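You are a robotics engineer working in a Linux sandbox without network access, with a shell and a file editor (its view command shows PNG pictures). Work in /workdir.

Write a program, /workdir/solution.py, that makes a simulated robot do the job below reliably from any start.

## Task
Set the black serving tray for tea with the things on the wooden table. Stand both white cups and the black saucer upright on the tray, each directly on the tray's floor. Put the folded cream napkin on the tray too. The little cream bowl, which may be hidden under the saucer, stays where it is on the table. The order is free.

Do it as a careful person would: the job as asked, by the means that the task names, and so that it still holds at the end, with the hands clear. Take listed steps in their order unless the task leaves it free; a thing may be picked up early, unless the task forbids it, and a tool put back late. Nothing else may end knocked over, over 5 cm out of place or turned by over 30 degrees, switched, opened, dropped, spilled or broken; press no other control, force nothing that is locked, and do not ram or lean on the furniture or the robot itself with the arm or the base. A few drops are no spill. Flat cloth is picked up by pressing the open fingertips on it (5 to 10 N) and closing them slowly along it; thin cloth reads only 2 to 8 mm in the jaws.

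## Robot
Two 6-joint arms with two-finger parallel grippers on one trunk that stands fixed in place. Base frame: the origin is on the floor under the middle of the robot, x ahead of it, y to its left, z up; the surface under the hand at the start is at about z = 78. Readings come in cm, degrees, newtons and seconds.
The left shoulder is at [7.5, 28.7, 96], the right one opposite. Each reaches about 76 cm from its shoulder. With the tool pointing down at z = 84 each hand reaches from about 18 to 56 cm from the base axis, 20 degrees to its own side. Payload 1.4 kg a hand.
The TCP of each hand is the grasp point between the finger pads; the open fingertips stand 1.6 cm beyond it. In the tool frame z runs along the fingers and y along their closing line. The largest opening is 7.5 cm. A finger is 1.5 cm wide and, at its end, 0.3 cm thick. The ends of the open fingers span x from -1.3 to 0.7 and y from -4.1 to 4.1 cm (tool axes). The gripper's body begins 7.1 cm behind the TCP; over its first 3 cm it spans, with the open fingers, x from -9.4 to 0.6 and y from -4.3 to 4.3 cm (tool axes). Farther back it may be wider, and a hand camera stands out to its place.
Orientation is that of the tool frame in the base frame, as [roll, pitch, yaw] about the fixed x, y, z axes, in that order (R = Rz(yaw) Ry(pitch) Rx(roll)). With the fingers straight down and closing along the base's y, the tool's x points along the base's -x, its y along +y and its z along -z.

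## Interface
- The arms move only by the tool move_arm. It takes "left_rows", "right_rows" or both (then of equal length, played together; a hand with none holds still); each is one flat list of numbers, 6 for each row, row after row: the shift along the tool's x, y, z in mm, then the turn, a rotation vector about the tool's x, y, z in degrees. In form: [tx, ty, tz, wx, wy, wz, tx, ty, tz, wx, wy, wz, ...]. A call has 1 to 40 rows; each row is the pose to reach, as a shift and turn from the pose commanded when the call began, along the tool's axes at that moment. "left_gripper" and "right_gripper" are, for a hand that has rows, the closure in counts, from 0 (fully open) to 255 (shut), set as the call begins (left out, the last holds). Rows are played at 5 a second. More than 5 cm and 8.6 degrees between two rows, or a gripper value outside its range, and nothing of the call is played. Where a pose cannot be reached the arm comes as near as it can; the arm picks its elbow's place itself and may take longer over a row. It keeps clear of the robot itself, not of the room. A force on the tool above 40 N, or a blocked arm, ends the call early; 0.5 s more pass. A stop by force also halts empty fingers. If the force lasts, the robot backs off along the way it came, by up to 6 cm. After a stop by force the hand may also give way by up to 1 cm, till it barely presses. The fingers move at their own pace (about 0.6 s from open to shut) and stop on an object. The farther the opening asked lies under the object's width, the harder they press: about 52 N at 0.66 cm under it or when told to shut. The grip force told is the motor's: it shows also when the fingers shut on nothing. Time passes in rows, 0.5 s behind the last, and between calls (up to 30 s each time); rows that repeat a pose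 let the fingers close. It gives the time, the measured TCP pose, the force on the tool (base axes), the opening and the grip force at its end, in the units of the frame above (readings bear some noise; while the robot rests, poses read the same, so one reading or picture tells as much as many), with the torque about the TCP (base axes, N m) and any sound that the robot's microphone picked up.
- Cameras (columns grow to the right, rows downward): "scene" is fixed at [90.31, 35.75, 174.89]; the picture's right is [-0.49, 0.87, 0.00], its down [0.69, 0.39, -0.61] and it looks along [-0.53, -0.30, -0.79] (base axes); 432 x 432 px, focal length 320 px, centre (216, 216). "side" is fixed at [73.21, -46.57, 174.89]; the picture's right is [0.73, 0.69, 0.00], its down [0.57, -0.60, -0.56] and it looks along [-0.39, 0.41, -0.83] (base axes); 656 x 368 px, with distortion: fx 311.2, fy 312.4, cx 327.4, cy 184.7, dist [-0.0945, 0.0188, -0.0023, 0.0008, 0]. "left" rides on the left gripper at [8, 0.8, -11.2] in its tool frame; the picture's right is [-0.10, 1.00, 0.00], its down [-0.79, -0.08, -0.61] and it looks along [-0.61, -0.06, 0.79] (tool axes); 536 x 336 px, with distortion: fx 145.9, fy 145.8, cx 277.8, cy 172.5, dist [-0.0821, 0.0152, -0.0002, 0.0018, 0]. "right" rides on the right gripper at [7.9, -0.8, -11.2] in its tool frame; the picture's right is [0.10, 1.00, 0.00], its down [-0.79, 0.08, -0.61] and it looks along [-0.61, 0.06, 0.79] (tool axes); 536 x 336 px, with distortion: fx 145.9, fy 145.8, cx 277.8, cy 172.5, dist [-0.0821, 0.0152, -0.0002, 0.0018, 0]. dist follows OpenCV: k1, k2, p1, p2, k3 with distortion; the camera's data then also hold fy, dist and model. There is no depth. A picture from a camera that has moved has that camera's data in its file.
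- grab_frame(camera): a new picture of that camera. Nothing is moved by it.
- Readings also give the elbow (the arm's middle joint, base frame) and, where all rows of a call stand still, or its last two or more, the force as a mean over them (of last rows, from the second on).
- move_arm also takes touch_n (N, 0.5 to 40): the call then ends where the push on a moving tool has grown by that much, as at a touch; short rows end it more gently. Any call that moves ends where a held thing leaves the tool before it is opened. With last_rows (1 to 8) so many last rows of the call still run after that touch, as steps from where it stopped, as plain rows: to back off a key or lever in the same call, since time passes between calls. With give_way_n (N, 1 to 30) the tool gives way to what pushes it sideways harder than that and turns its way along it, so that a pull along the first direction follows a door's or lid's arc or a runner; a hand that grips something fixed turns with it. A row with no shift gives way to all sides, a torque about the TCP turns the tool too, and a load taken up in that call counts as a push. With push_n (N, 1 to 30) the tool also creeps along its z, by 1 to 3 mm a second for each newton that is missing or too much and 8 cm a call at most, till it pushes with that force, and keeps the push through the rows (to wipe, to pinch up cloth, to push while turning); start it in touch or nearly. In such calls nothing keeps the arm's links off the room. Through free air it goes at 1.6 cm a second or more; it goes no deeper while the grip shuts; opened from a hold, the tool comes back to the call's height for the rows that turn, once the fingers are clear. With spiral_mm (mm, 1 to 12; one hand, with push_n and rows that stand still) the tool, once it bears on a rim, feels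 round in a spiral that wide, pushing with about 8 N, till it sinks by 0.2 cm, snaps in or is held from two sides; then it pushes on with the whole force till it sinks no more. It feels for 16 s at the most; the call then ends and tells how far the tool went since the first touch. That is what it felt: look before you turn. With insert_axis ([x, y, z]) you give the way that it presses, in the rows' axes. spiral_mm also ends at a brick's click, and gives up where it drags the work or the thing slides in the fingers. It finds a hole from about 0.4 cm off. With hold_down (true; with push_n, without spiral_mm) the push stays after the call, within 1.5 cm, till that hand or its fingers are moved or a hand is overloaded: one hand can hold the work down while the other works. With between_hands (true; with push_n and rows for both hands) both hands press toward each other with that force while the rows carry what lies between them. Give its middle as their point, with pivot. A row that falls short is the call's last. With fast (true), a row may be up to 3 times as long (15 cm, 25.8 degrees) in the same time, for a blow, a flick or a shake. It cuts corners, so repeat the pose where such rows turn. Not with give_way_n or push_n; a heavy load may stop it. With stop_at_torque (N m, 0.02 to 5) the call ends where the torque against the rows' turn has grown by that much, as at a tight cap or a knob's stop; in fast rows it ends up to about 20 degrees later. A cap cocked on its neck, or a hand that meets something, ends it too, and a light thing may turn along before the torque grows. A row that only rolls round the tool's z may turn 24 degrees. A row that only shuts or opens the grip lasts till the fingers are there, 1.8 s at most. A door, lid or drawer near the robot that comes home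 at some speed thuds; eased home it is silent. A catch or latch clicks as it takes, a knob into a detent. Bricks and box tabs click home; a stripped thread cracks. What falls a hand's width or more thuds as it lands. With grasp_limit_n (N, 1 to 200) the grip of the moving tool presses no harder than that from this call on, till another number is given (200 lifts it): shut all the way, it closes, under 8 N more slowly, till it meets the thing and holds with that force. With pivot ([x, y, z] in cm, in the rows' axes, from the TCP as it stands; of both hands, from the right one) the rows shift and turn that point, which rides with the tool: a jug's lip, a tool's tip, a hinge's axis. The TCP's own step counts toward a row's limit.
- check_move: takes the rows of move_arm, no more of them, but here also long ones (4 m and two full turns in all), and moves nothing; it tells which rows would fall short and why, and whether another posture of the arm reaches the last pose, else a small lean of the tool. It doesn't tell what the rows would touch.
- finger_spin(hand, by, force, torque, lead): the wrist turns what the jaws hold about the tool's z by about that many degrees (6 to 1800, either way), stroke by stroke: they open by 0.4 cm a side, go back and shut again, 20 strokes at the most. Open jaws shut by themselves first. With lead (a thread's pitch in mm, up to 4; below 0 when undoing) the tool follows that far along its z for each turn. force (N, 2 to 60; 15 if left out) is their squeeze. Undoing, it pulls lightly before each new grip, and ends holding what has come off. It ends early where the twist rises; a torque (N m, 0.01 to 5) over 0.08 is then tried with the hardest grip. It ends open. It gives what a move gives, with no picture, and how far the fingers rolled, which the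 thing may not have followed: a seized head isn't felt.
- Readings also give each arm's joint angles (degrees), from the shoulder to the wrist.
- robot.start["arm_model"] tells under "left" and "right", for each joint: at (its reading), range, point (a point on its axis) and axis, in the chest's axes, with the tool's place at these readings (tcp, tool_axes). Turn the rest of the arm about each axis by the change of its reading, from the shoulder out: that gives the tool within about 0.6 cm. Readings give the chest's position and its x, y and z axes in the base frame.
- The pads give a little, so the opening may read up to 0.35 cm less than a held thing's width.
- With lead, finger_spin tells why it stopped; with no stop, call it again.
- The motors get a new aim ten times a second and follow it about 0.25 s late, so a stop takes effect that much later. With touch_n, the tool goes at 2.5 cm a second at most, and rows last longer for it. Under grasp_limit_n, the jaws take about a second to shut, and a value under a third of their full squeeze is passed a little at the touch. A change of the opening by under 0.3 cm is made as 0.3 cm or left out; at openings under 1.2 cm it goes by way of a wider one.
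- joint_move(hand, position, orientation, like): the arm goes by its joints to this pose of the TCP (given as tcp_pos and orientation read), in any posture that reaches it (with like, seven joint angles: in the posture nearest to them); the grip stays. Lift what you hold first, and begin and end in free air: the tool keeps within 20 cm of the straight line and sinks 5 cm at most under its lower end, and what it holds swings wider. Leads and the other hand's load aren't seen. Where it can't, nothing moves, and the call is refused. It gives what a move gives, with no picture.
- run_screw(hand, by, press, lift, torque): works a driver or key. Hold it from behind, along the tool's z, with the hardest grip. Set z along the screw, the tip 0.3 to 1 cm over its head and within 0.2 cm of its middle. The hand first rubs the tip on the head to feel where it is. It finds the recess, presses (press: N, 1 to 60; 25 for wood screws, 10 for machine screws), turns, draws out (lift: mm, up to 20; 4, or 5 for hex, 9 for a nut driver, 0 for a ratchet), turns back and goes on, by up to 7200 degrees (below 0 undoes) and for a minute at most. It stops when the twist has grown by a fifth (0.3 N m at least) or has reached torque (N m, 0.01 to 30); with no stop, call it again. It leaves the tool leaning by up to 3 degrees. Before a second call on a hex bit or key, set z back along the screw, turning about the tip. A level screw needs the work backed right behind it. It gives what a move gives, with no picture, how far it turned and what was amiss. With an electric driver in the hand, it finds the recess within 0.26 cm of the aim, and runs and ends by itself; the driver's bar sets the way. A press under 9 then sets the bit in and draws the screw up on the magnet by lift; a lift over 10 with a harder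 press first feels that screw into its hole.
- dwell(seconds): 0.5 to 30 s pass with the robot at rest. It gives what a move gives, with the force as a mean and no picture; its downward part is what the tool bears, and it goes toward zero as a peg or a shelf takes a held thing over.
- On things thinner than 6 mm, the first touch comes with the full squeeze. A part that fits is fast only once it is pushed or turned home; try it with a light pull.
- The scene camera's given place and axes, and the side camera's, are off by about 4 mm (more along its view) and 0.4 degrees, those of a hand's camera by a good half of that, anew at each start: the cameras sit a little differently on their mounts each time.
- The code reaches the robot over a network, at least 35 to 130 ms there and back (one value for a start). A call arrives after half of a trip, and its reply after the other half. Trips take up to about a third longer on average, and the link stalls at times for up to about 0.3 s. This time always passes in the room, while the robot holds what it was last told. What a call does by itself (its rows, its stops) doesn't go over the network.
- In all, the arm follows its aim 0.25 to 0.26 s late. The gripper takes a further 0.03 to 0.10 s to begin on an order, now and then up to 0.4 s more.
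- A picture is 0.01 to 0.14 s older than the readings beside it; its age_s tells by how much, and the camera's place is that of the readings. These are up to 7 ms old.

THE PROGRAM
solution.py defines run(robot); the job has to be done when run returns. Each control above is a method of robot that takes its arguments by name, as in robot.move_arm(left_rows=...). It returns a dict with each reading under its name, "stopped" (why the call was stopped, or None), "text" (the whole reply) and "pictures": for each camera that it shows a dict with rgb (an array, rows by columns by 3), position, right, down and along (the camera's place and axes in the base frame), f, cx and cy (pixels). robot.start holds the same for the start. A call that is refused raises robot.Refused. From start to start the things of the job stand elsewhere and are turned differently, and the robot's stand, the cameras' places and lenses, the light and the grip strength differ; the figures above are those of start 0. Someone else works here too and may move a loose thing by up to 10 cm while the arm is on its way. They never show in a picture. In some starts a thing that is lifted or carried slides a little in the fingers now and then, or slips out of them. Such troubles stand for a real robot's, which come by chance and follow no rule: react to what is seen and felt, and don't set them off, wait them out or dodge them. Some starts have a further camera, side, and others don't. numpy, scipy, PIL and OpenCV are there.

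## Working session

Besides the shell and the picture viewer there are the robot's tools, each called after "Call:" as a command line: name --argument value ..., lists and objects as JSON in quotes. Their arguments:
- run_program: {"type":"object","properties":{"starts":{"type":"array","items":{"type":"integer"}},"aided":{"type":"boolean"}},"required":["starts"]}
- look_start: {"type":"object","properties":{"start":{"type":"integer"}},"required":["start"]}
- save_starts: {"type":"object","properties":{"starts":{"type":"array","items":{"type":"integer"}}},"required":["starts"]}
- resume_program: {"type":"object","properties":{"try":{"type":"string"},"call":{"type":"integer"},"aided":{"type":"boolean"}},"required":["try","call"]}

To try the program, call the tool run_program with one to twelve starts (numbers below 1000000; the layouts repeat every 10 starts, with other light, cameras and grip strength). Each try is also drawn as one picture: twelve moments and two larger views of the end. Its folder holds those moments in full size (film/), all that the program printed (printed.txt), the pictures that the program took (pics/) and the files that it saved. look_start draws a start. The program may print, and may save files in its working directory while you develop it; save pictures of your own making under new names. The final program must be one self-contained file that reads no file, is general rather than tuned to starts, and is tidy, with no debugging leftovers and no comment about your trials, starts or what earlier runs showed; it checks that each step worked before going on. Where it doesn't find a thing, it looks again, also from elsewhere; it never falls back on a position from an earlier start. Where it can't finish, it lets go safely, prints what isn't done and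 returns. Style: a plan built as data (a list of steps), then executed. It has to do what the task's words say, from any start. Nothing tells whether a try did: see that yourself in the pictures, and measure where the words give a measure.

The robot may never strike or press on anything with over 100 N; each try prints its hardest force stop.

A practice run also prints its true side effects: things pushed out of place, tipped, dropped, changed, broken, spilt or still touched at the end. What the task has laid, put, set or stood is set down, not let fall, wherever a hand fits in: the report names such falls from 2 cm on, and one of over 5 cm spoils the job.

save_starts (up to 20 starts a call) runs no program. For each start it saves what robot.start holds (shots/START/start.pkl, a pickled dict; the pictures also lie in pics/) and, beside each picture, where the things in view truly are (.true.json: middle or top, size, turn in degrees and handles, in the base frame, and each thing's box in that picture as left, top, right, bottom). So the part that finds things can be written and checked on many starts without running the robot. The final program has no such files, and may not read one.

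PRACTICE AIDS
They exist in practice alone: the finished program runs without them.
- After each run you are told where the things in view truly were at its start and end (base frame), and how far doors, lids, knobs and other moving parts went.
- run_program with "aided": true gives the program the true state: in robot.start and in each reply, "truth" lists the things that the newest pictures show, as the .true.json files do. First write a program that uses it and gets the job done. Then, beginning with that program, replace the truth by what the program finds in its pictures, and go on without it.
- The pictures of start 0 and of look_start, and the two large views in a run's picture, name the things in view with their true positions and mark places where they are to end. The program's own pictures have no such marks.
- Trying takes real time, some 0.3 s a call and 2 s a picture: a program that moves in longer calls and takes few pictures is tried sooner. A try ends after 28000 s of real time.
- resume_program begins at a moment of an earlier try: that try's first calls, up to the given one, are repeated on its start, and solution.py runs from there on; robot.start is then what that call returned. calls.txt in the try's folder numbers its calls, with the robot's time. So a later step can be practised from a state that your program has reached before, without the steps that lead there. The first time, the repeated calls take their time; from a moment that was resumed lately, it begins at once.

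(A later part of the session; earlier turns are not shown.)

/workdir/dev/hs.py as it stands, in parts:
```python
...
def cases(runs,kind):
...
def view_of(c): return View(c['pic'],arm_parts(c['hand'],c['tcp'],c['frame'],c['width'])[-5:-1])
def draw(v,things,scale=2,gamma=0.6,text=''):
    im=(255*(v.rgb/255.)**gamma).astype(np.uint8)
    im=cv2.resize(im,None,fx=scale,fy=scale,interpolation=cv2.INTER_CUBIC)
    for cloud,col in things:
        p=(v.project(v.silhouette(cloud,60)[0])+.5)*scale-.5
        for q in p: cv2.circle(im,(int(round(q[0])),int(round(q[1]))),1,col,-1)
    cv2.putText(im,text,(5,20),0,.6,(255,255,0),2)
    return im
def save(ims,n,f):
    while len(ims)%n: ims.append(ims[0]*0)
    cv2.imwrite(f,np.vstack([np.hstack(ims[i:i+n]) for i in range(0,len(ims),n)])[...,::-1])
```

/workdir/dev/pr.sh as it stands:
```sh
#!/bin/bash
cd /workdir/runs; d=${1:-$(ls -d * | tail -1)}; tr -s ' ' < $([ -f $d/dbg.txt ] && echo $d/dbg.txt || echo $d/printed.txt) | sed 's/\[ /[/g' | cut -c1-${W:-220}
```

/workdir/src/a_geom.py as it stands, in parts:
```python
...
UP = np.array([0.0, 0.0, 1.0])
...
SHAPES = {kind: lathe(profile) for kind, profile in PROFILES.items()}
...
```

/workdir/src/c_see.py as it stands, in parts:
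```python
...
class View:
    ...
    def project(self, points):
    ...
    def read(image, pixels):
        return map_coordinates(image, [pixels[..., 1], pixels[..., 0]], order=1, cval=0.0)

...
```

Call:
run_program --starts '[20,21,22,23,24,25,26,27,28,29]' --aided true

```text
start 20: the program ran to its end; ended at 320 s after 138 calls; force stops 0; side effects: none; picture: runs/020_start20/film.png
truly, at the start (base frame, cm): saucer middle [53.0, -30.0, 82.1], turned -90.0 degrees; tray top [44.5, 11.0, 78.3], turned -11.0 degrees; small cup middle [42.1, 47.3, 81.1], turned 54.0 degrees; large cup middle [32.7, -29.5, 81.4], turned 135.0 degrees; napkin middle [72.9, -23.9, 78.2], its own corners [[71.5, -12.8, 78.1], [72.8, -13.4, 78.4], [71.4, -13.3, 78.2], [73.6, -12.9, 78.2]], 27% lying open; serving tray middle [44.5, 11.0, 79.2], turned -11.0 degrees; tasting bowl middle [53.0, -30.0, 79.5], turned -90.0 degrees
truly, at the end (base frame, cm): saucer middle [52.4, 15.6, 79.4], turned -45.0 degrees; tray top [44.5, 11.0, 78.3], turned -11.0 degrees; small cup middle [35.3, 19.3, 81.4], turned 51.0 degrees; large cup middle [53.9, 0.6, 81.7], turned -99.0 degrees; napkin middle [35.9, 5.5, 78.9], its own corners [[26.9, 0.1, 78.8], [26.1, 2.5, 78.7], [26.4, 1.4, 78.6], [25.9, 2.1, 78.5]], 24% lying open; teaspoon middle [21.5, 71.5, 86.7], turned -4.0 degrees; teaspoon middle [22.0, 76.2, 86.7], turned 3.0 degrees; tasting bowl middle [52.8, -30.2, 79.5], turned -86.0 degrees
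14 Trying to stand the saucer on the tray: the right arm stopped: stopped in row 8 (right hand): the held thing left the tool; the commanded pose is now the measured one.
97 Trying to stand the first cup on the tray: the right arm stopped: stopped in row 6 (right hand): the held thing left the tool; the commanded pose is now the measured one.
138 The tray is set.

start 21: the program ran to its end; ended at 195 s after 97 calls; force stops 0; side effects: none; picture: runs/020_start21/film.png
truly, at the start (base frame, cm): saucer middle [48.0, -40.0, 82.1], turned -90.0 degrees; tray top [37.9, -3.9, 78.3], turned -88.0 degrees; small cup middle [44.5, 30.2, 81.1], turned 136.0 degrees; large cup middle [28.0, -46.1, 81.4], turned 123.0 degrees; napkin middle [67.9, -33.9, 78.2], its own corners [[66.5, -22.8, 78.1], [67.8, -23.4, 78.4], [66.4, -23.3, 78.2], [68.6, -22.9, 78.2]], 27% lying open; serving tray middle [37.9, -3.9, 79.2], turned -88.0 degrees; tasting bowl middle [48.0, -40.0, 79.5], turned -90.0 degrees
truly, at the end (base frame, cm): saucer middle [31.0, 4.4, 79.4], turned -45.0 degrees; tray top [37.9, -3.9, 78.3], turned -88.0 degrees; small cup middle [44.5, 6.9, 81.4], turned 134.0 degrees; large cup middle [31.0, -12.3, 81.7], turned 120.0 degrees; napkin middle [44.1, -10.9, 78.9], its own corners [[37.4, -2.9, 78.4], [39.6, -2.1, 78.7], [38.2, -2.7, 78.6], [39.1, -1.7, 78.5]], 23% lying open; teaspoon middle [16.5, 61.5, 86.7], turned -4.0 degrees; teaspoon middle [17.0, 66.2, 86.7], turned 3.0 degrees; tasting bowl middle [48.0, -40.0, 79.5], turned -90.0 degrees; sugar bowl lid middle [49.5, 63.5, 93.6], turned -90.0 degrees; sugar bowl middle [49.5, 63.5, 89.2], turned -90.0 degrees
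97 The tray is set.

start 22: the program ran to its end; ended at 242 s after 100 calls; force stops 0; side effects: none; picture: runs/020_start22/film.png
truly, at the start (base frame, cm): saucer middle [48.0, -40.0, 82.1], turned -90.0 degrees; tray top [47.1, -0.5, 78.3], turned 14.0 degrees; small cup middle [48.3, 26.9, 81.1], turned 13.0 degrees; large cup middle [32.7, -42.9, 81.4], turned 74.0 degrees; napkin middle [67.9, -33.9, 78.2], its own corners [[66.5, -22.8, 78.1], [67.8, -23.4, 78.4], [66.4, -23.3, 78.2], [68.6, -22.9, 78.2]], 27% lying open; serving tray middle [47.1, -0.5, 79.2], turned 14.0 degrees; tasting bowl middle [48.0, -40.0, 79.5], turned -90.0 degrees
truly, at the end (base frame, cm): saucer middle [56.8, -3.3, 79.4], turned -53.0 degrees; tray top [47.1, -0.5, 78.3], turned 14.0 degrees; small cup middle [56.8, 9.3, 81.4], turned -43.0 degrees; large cup middle [39.4, -8.7, 81.7], turned 72.0 degrees; napkin middle [38.8, 4.9, 78.7], its own corners [[31.8, -3.7, 78.4], [30.8, -1.8, 78.7], [32.0, -3.0, 78.5], [30.6, -2.1, 78.5]], 25% lying open; teaspoon middle [16.5, 61.5, 86.7], turned -4.0 degrees; teaspoon middle [17.0, 66.2, 86.7], turned 3.0 degrees; tasting bowl middle [48.0, -40.0, 79.5], turned -90.0 degrees; sugar bowl lid middle [49.5, 63.5, 93.6], turned -90.0 degrees; sugar bowl middle [49.5, 63.5, 89.2], turned -90.0 degrees
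100 The tray is set.

start 23: the program ran to its end; ended at 360 s after 156 calls; force stops 0; side effects: none; picture: runs/020_start23/film.png
truly, at the start (base frame, cm): saucer middle [53.0, -40.0, 82.1], turned -90.0 degrees; tray top [50.5, -3.7, 78.3], turned 1.0 degrees; small cup middle [43.0, 26.1, 81.1], turned -143.0 degrees; large cup middle [28.3, -32.3, 81.4], turned 7.0 degrees; napkin middle [72.9, -33.9, 78.2], its own corners [[71.5, -22.8, 78.1], [72.8, -23.4, 78.4], [71.4, -23.3, 78.2], [73.6, -22.9, 78.2]], 27% lying open; serving tray middle [50.5, -3.7, 79.2], turned 1.0 degrees; tasting bowl middle [53.0, -40.0, 79.5], turned -90.0 degrees
truly, at the end (base frame, cm): saucer middle [58.2, -8.7, 79.4], turned -48.0 degrees; tray top [50.5, -3.7, 78.3], turned 1.0 degrees; small cup middle [43.0, 26.1, 81.1], turned -143.0 degrees; large cup middle [28.3, -32.3, 81.4], turned 7.0 degrees; napkin middle [43.7, 2.6, 78.9], its own corners [[36.3, -5.1, 78.4], [35.2, -2.9, 78.8], [36.4, -4.3, 78.5], [35.3, -3.4, 78.6]], 24% lying open; teaspoon middle [21.5, 61.5, 86.7], turned -4.0 degrees; teaspoon middle [22.0, 66.2, 86.7], turned 3.0 degrees; tasting bowl middle [53.0, -40.0, 79.5], turned -89.0 degrees; sugar bowl lid middle [54.5, 63.5, 93.6], turned -90.0 degrees; sugar bowl middle [54.5, 63.5, 89.2], turned -90.0 degrees; tea box middle [22.0, 79.0, 125.9], turned -1.0 degrees
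76 Trying to stand the first cup on the tray: the cup is not where it was.
84 Trying to stand the first cup on the tray: the cup is not where it was.
92 Trying to stand the first cup on the tray: the cup is not where it was.
100 Trying to stand the first cup on the tray: the cup is not where it was.
109 Trying to stand the first cup on the tray: the cup is not where it was.
118 Trying to stand the second cup on the tray: the cup is not where it was.
127 Trying to stand the second cup on the tray: the cup is not where it was.
135 Trying to stand the second cup on the tray: the cup is not where it was.
144 Trying to stand the second cup on the tray: the cup is not where it was.
152 Trying to stand the second cup on the tray: the cup is not where it was.
156 Not done: stand the first cup on the tray.
156 Not done: stand the second cup on the tray.

start 24: the program ran to its end; ended at 305 s after 151 calls; force stops 0; side effects: none; picture: runs/020_start24/film.png
truly, at the start (base frame, cm): saucer middle [53.0, -35.0, 82.1], turned -90.0 degrees; tray top [40.4, 6.2, 78.3], turned 175.0 degrees; small cup middle [58.3, 33.3, 81.1], turned -147.0 degrees; large cup middle [32.7, -26.4, 81.4], turned -37.0 degrees; napkin middle [72.9, -28.9, 78.2], its own corners [[71.5, -17.8, 78.1], [72.8, -18.4, 78.4], [71.4, -18.3, 78.2], [73.6, -17.9, 78.2]], 27% lying open; serving tray middle [40.4, 6.2, 79.2], turned 175.0 degrees; tasting bowl middle [53.0, -35.0, 79.5], turned -90.0 degrees
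truly, at the end (base frame, cm): saucer middle [52.0, -35.5, 82.1], turned -103.0 degrees; tray top [40.4, 6.2, 78.3], turned 175.0 degrees; small cup middle [53.1, 11.2, 81.4], turned -107.0 degrees; large cup middle [28.3, -0.3, 81.7], turned 37.0 degrees; napkin middle [42.4, -0.4, 78.8], its own corners [[33.7, -6.7, 78.4], [33.3, -4.8, 78.7], [34.0, -6.2, 78.6], [32.9, -4.8, 78.5]], 24% lying open; teaspoon middle [21.5, 66.5, 86.7], turned -4.0 degrees; teaspoon middle [22.0, 71.2, 86.7], turned 3.0 degrees; tasting bowl middle [53.0, -35.0, 79.5], turned -91.0 degrees; sugar bowl lid middle [54.5, 68.5, 93.6], turned -90.0 degrees; sugar bowl middle [54.5, 68.5, 89.2], turned -90.0 degrees
9 Trying to stand the saucer on the tray: the saucer is not where it was.
18 Trying to stand the saucer on the tray: the saucer is not where it was.
27 Trying to stand the saucer on the tray: the saucer is not where it was.
36 Trying to stand the saucer on the tray: the saucer is not where it was.
45 Trying to stand the saucer on the tray: the saucer is not where it was.
126 Trying to stand the second cup on the tray: the right arm stopped: stopped in row 6 (right hand): the held thing left the tool; the commanded pose is now the measured one.
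151 Not done: stand the saucer on the tray.

start 25: the program ran to its end; ended at 247 s after 110 calls; force stops 0; side effects: none; picture: runs/020_start25/film.png
truly, at the start (base frame, cm): saucer middle [53.0, -40.0, 82.1], turned -90.0 degrees; tray top [52.8, -5.1, 78.3], turned -174.0 degrees; small cup middle [52.3, 26.6, 81.1], turned 104.0 degrees; large cup middle [33.0, -31.4, 81.4], turned -108.0 degrees; napkin middle [72.9, -33.9, 78.2], its own corners [[71.5, -22.8, 78.1], [72.8, -23.4, 78.4], [71.4, -23.3, 78.2], [73.6, -22.9, 78.2]], 27% lying open; serving tray middle [52.8, -5.1, 79.2], turned -174.0 degrees; tasting bowl middle [53.0, -40.0, 79.5], turned -90.0 degrees
truly, at the end (base frame, cm): saucer middle [61.4, -9.2, 79.4], turned -37.0 degrees; tray top [52.8, -5.1, 78.3], turned -174.0 degrees; small cup middle [63.9, 4.8, 81.4], turned 52.0 degrees; large cup middle [43.6, -12.9, 81.7], turned -120.0 degrees; napkin middle [46.7, 2.1, 78.7], its own corners [[38.2, -4.7, 78.4], [38.2, -3.6, 78.7], [38.7, -4.5, 78.5], [37.3, -2.9, 78.5]], 25% lying open; teaspoon middle [21.5, 61.5, 86.7], turned -4.0 degrees; teaspoon middle [22.0, 66.2, 86.7], turned 3.0 degrees; sugar bowl lid middle [54.5, 63.5, 93.6], turned -90.0 degrees; tasting bowl middle [53.0, -40.0, 79.5], turned -89.0 degrees; sugar bowl middle [54.5, 63.5, 89.2], turned -90.0 degrees
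110 The tray is set.

start 26: the program ran to its end; ended at 282 s after 121 calls; force stops 0; side effects: none; picture: runs/020_start26/film.png
truly, at the start (base frame, cm): saucer middle [53.0, -35.0, 82.1], turned -90.0 degrees; tray top [56.3, 3.6, 78.3], turned 176.0 degrees; small cup middle [38.8, 31.5, 81.1], turned -83.0 degrees; large cup middle [32.9, -28.6, 81.4], turned 158.0 degrees; napkin middle [72.9, -28.9, 78.2], its own corners [[71.5, -17.8, 78.1], [72.8, -18.4, 78.4], [71.4, -18.3, 78.2], [73.6, -17.9, 78.2]], 27% lying open; serving tray middle [56.3, 3.6, 79.2], turned 176.0 degrees; tasting bowl middle [53.0, -35.0, 79.5], turned -90.0 degrees
truly, at the end (base frame, cm): saucer middle [66.8, 7.9, 79.4], turned -99.0 degrees; tray top [56.3, 3.6, 78.3], turned 176.0 degrees; small cup middle [50.3, 8.8, 81.4], turned -71.0 degrees; large cup middle [64.6, -5.3, 81.7], turned -130.0 degrees; napkin middle [50.5, -1.7, 78.8], its own corners [[40.9, -7.1, 78.4], [40.8, -5.2, 78.7], [41.1, -6.4, 78.5], [40.2, -5.2, 78.5]], 25% lying open; teaspoon middle [21.5, 66.5, 86.7], turned -4.0 degrees; teaspoon middle [22.0, 71.2, 86.7], turned 3.0 degrees; tasting bowl middle [53.0, -35.0, 79.5], turned -90.0 degrees
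121 The tray is set.

start 27: the program ran to its end; ended at 244 s after 108 calls; force stops 0; side effects: none; picture: runs/020_start27/film.png
truly, at the start (base frame, cm): saucer middle [53.0, -40.0, 82.1], turned -90.0 degrees; tray top [41.9, -5.4, 78.3], turned -95.0 degrees; small cup middle [43.8, 27.2, 81.1], turned -82.0 degrees; large cup middle [34.2, -36.4, 81.4], turned -27.0 degrees; napkin middle [72.9, -33.9, 78.2], its own corners [[71.5, -22.8, 78.1], [72.8, -23.4, 78.4], [71.4, -23.3, 78.2], [73.6, -22.9, 78.2]], 27% lying open; serving tray middle [41.9, -5.4, 79.2], turned -95.0 degrees; tasting bowl middle [53.0, -40.0, 79.5], turned -90.0 degrees
truly, at the end (base frame, cm): saucer middle [46.6, 1.5, 79.4], turned -79.0 degrees; tray top [41.9, -5.4, 78.3], turned -95.0 degrees; small cup middle [34.2, 6.1, 81.4], turned -22.0 degrees; large cup middle [35.2, -5.8, 81.7], turned -17.0 degrees; napkin middle [39.4, -16.7, 78.6], its own corners [[29.6, -21.8, 78.4], [29.6, -20.5, 78.7], [30.1, -21.5, 78.5], [29.0, -20.0, 78.6]], 26% lying open; teaspoon middle [21.5, 61.5, 86.7], turned -4.0 degrees; teaspoon middle [22.0, 66.2, 86.7], turned 3.0 degrees; tasting bowl middle [53.0, -40.0, 79.5], turned -91.0 degrees; sugar bowl lid middle [54.5, 63.5, 93.6], turned -90.0 degrees; sugar bowl middle [54.5, 63.5, 89.2], turned -90.0 degrees; tea box middle [22.0, 79.0, 125.9], turned -1.0 degrees
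108 The tray is set.

start 28: the program ran to its end; ended at 289 s after 120 calls; force stops 0; side effects: none; picture: runs/020_start28/film.png
truly, at the start (base frame, cm): saucer middle [53.0, -40.0, 82.1], turned -90.0 degrees; tray top [58.2, -3.8, 78.3], turned -9.0 degrees; small cup middle [43.3, 36.6, 81.1], turned -170.0 degrees; large cup middle [36.5, -38.0, 81.4], turned 60.0 degrees; napkin middle [72.9, -33.9, 78.2], its own corners [[71.5, -22.8, 78.1], [72.8, -23.4, 78.4], [71.4, -23.3, 78.2], [73.6, -22.9, 78.2]], 27% lying open; serving tray middle [58.2, -3.8, 79.2], turned -9.0 degrees; tasting bowl middle [53.0, -40.0, 79.5], turned -90.0 degrees
truly, at the end (base frame, cm): saucer middle [67.8, -0.2, 79.4], turned -130.0 degrees; tray top [58.2, -3.8, 78.3], turned -9.0 degrees; small cup middle [48.9, 4.1, 81.4], turned -153.0 degrees; large cup middle [65.8, -12.4, 81.7], turned 53.0 degrees; napkin middle [50.2, -10.3, 78.7], its own corners [[40.4, -14.9, 78.4], [40.4, -13.5, 78.7], [40.7, -14.7, 78.5], [39.8, -13.1, 78.5]], 25% lying open; teaspoon middle [21.5, 61.5, 86.7], turned -4.0 degrees; teaspoon middle [22.0, 66.2, 86.7], turned 3.0 degrees; tasting bowl middle [53.0, -40.0, 79.5], turned -91.0 degrees; sugar bowl lid middle [54.5, 63.5, 93.6], turned -90.0 degrees; sugar bowl middle [54.5, 63.5, 89.2], turned -90.0 degrees; tea box middle [22.0, 79.0, 125.9], turned -1.0 degrees
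75 Trying to stand the first cup on the tray: the cup is not where it was.
120 The tray is set.

start 29: the program ran to its end; ended at 256 s after 115 calls; force stops 0; side effects: none; picture: runs/020_start29/film.png
truly, at the start (base frame, cm): saucer middle [53.0, -35.0, 82.1], turned -90.0 degrees; tray top [44.6, 0.8, 78.3], turned -82.0 degrees; small cup middle [39.5, 41.7, 81.1], turned 90.0 degrees; large cup middle [27.2, -41.5, 81.4], turned 138.0 degrees; napkin middle [72.9, -28.9, 78.2], its own corners [[71.5, -17.8, 78.1], [72.8, -18.4, 78.4], [71.4, -18.3, 78.2], [73.6, -17.9, 78.2]], 27% lying open; serving tray middle [44.6, 0.8, 79.2], turned -82.0 degrees; tasting bowl middle [53.0, -35.0, 79.5], turned -90.0 degrees
truly, at the end (base frame, cm): saucer middle [50.8, -1.3, 79.4], turned -78.0 degrees; tray top [44.6, 0.8, 78.3], turned -82.0 degrees; small cup middle [50.2, 13.3, 81.4], turned 44.0 degrees; large cup middle [38.4, -9.1, 81.7], turned 146.0 degrees; napkin middle [36.9, 6.0, 78.7], its own corners [[31.1, 15.4, 78.4], [31.3, 14.8, 78.6], [30.5, 14.5, 78.4], [32.8, 15.7, 78.5]], 26% lying open; teaspoon middle [21.5, 66.5, 86.7], turned -4.0 degrees; teaspoon middle [22.0, 71.2, 86.7], turned 3.0 degrees; tasting bowl middle [53.0, -35.0, 79.5], turned -90.0 degrees; sugar bowl lid middle [54.5, 68.5, 93.6], turned -90.0 degrees; sugar bowl middle [54.5, 68.5, 89.2], turned -90.0 degrees
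92 Trying to stand the second cup on the tray: the cup is not where it was.
115 The tray is set.
```

```bash
cd /workdir; W=200 dev/pr.sh 020_start23 | sed -n '/^7[0-9] /,/^93 /p' | grep -v "swing\|rise" | head -16; echo; W=200 dev/pr.sh 020_start24 | head -32 | grep -v "rise"; cat > dev/t26.py <<'E'
exec(open('/workdir/dev/hs.py').read())
ims=[]
for r,kind,n in(('020_start23','cup',2),('020_start24','saucer',4)):
  for c in cases(['/workdir/runs/'+r],kind)[:n]:
    v=view_of(c)
    im=draw(v,[(SHAPES[kind]+c['found'],(255,0,0)),(SHAPES[kind]+c['true'],(0,255,0))],scale=3,text=f"{r} {c['n']}")
    m=(v.project(c['true']+2*UP)*3).astype(int)+300
    ims.append(np.pad(im,((300,300),(300,300),(0,0)))[m[1]-260:m[1]+260,m[0]-260:m[0]+260])
save(ims,3,'/workdir/pics/m1.png')
E
python3 dev/t26.py
```

```text
72 | SCENE | tray[50.6 -3.4 78. ] e[0.1 0.3 0. ] y0 | saucer[57.9 -8.4 78.3] e[-0.3 0.3 0. ] | napkin[43.3 3. 78.3] e[-0.3 0.7] h[8.8 5.6] y12 | bowl[52.6 -39.5 78. ] e[-0.4 0.5 0. ] | cup[44.2 27.5 7
 ARRANGE cup[60.8 4.9] cup[41.1 -10.4] gap 1.9
 TRANSFER left tilt 48 [-0.2 4.3 4.9] 312.0 312.0
 74 DISH [44.5 27.4 77.9] e[0.4 0.4 -0.1] y3 [0.7 -1.3] q0.68 s1.00
75 l move<pick_dish t180 [47.3 30.2 88. ] el112 Fz 2.4 w 4.39 
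 76 DISH [43.7 27. 78.3] e[-0.4 0.1 0.3] y3 [-1.2 3.9] q0.39 s1.00
Trying to stand the first cup on the tray: the cup is not where it was.
80 | SCENE | tray[50.6 -3.4 78. ] e[0.1 0.3 0. ] y0 | saucer[57.9 -8.4 78.3] e[-0.3 0.3 0. ] | napkin[43.2 3. 78.3] e[-0.3 0.7] h[8.8 5.6] y12 | bowl[52.6 -39.5 78. ] e[-0.4 0.5 0. ] | cup[44.2 27.5 7
 ARRANGE cup[60.8 4.9] cup[41.1 -10.3] gap 1.9
 TRANSFER left tilt 48 [-0.2 4.3 4.9] 312.0 312.0
 82 DISH [44.4 27.3 77.9] e[0.4 0.4 -0.1] y3 [0.5 -1.2] q0.70 s1.00
83 l move<pick_dish t199 [47.2 30.2 87.7] el112 Fz 1.9 w 4.39 
 84 DISH [43.9 27.3 78.2] e[-0.1 0.3 0.2] y3 [-0. 1.6] q0.44 s1.00
Trying to stand the first cup on the tray: the cup is not where it was.
88 | SCENE | tray[50.6 -3.4 78. ] e[0.1 0.3 -0. ] y0 | saucer[57.9 -8.4 78.3] e[-0.3 0.3 -0. ] | napkin[43.2 3. 78.3] e[-0.3 0.7] h[8.8 5.6] y12 | bowl[52.6 -39.5 78. ] e[-0.4 0.5 0. ] | cup[44.2 27.5
 ARRANGE cup[60.8 4.9] cup[41.1 -10.3] gap 1.9

1 r swing<travel t3 [19.5 -46. 98.1] el114 Fz 0.6 w 7.49 
2 l swing<travel t9 [19.5 46. 98. ] el114 Fz 1.6 w 7.49 
4 | SCENE | tray[41. 5.3 78. ] e[0.6 -0.9 0. ] y0 | saucer[52.3 -35.4 81. ] e[-0.7 -0.4 0. ] | napkin[72.3 -29.7 78. ] e[-0.7 -0.7] h[10.3 5.6] y67 | bowl[52.3 -35.4 78. ] e[-0.7 -0.4 0. ] | cup[58.9 
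 ARRANGE saucer[33. 11.6] napkin[45.2 -2.4]y355 cup[51.8 12. ] cup[29.6 -1.8] gap 1.1
 TRANSFER right tilt 57 [-6.8 0. 1.8] 48.0 108.0
5 r swing<travel t16 [45.4 -43.3 91.9] el85 Fz 0.8 w 3.5 
6 r move<travel t17 [45.2 -43.1 90.5] el88 Fz 2.3 w 3.5 
 7 DISH [52.7 -34.1 81.2] e[-0.3 0.9 0.2] [1.6 -4.3] q0.63 s0.94
8 r move<pick_dish t19 [45.2 -42.1 84.7] el97 Fz 0.6 w 3.5 
 9 DISH [53.5 -35. 81.1] e[0.5 0. 0.1] [1.2 -4.5] q0.40 s0.88
Trying to stand the saucer on the tray: the saucer is not where it was.
11 r swing<travel t24 [19.3 -46.2 98. ] el114 Fz 3.3 w 3.5 
13 | SCENE | tray[40.8 5.5 78. ] e[0.4 -0.7 0. ] y-1 | saucer[52.6 -35.4 81. ] e[-0.4 -0.4 0. ] | napkin[72.4 -29.8 78. ] e[-0.5 -0.7] h[10.3 5.6] y67 | bowl[52.6 -35.4 78. ] e[-0.4 -0.4 0. ] | cup[59
 ARRANGE saucer[32.9 11.9] napkin[44.9 -2.3]y354 cup[51.7 12. ] cup[29.3 -1.5] gap 1.1
 TRANSFER right tilt 57 [-6.8 0. 1.8] 48.0 96.0
14 r swing<travel t31 [45.5 -43.3 91.9] el85 Fz 0.0 w 3.5 
15 r move<travel t32 [45.5 -43.2 90.6] el87 Fz 1.6 w 3.5 
 16 DISH [52.5 -34.4 81.5] e[-0.5 0.6 0.5] [1.1 -4.2] q0.63 s0.93
17 r move<pick_dish t34 [45. -42.3 84.9] el97 Fz 1.6 w 3.5 
 18 DISH [53.2 -35.1 81.3] e[0.2 -0.1 0.3] [1.7 -4.8] q0.41 s0.88
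Trying to stand the saucer on the tray: the saucer is not where it was.
20 r swing<travel t40 [19.3 -46.1 98. ] el114 Fz 1.5 w 3.5 
22 | SCENE | tray[41. 5.4 78. ] e[0.6 -0.8 0. ] y-1 | saucer[52.2 -35.4 81. ] e[-0.8 -0.4 0. ] | napkin[72.2 -29.7 78. ] e[-0.7 -0.7] h[10.3 5.6] y67 | bowl[52.2 -35.4 78. ] e[-0.8 -0.4 0. ] | cup[58.
 ARRANGE saucer[33.1 11.9] napkin[45. -2.3]y354 cup[51.8 11.9] cup[29.5 -1.5] gap 1.1
 TRANSFER right tilt 57 [-6.8 0. 1.8] 48.0 96.0
23 r swing<travel t46 [45.1 -43.2 91.8] el86 Fz 0.9 w 3.5 
24 r move<travel t47 [45.1 -43.1 90.7] el88 Fz 1.8 w 3.5 
 25 DISH [52.8 -34.1 81.2] e[-0.2 0.9 0.2] [1.6 -5. ] q0.63 s0.93
26 r move<pick_dish t49 [45.4 -42.1 84.5] el97 Fz 1.8 w 3.5 
 27 DISH [53.9 -34.8 81. ] e[0.9 0.2 -0. ] [1.3 -5.3] q0.38 s0.88
```

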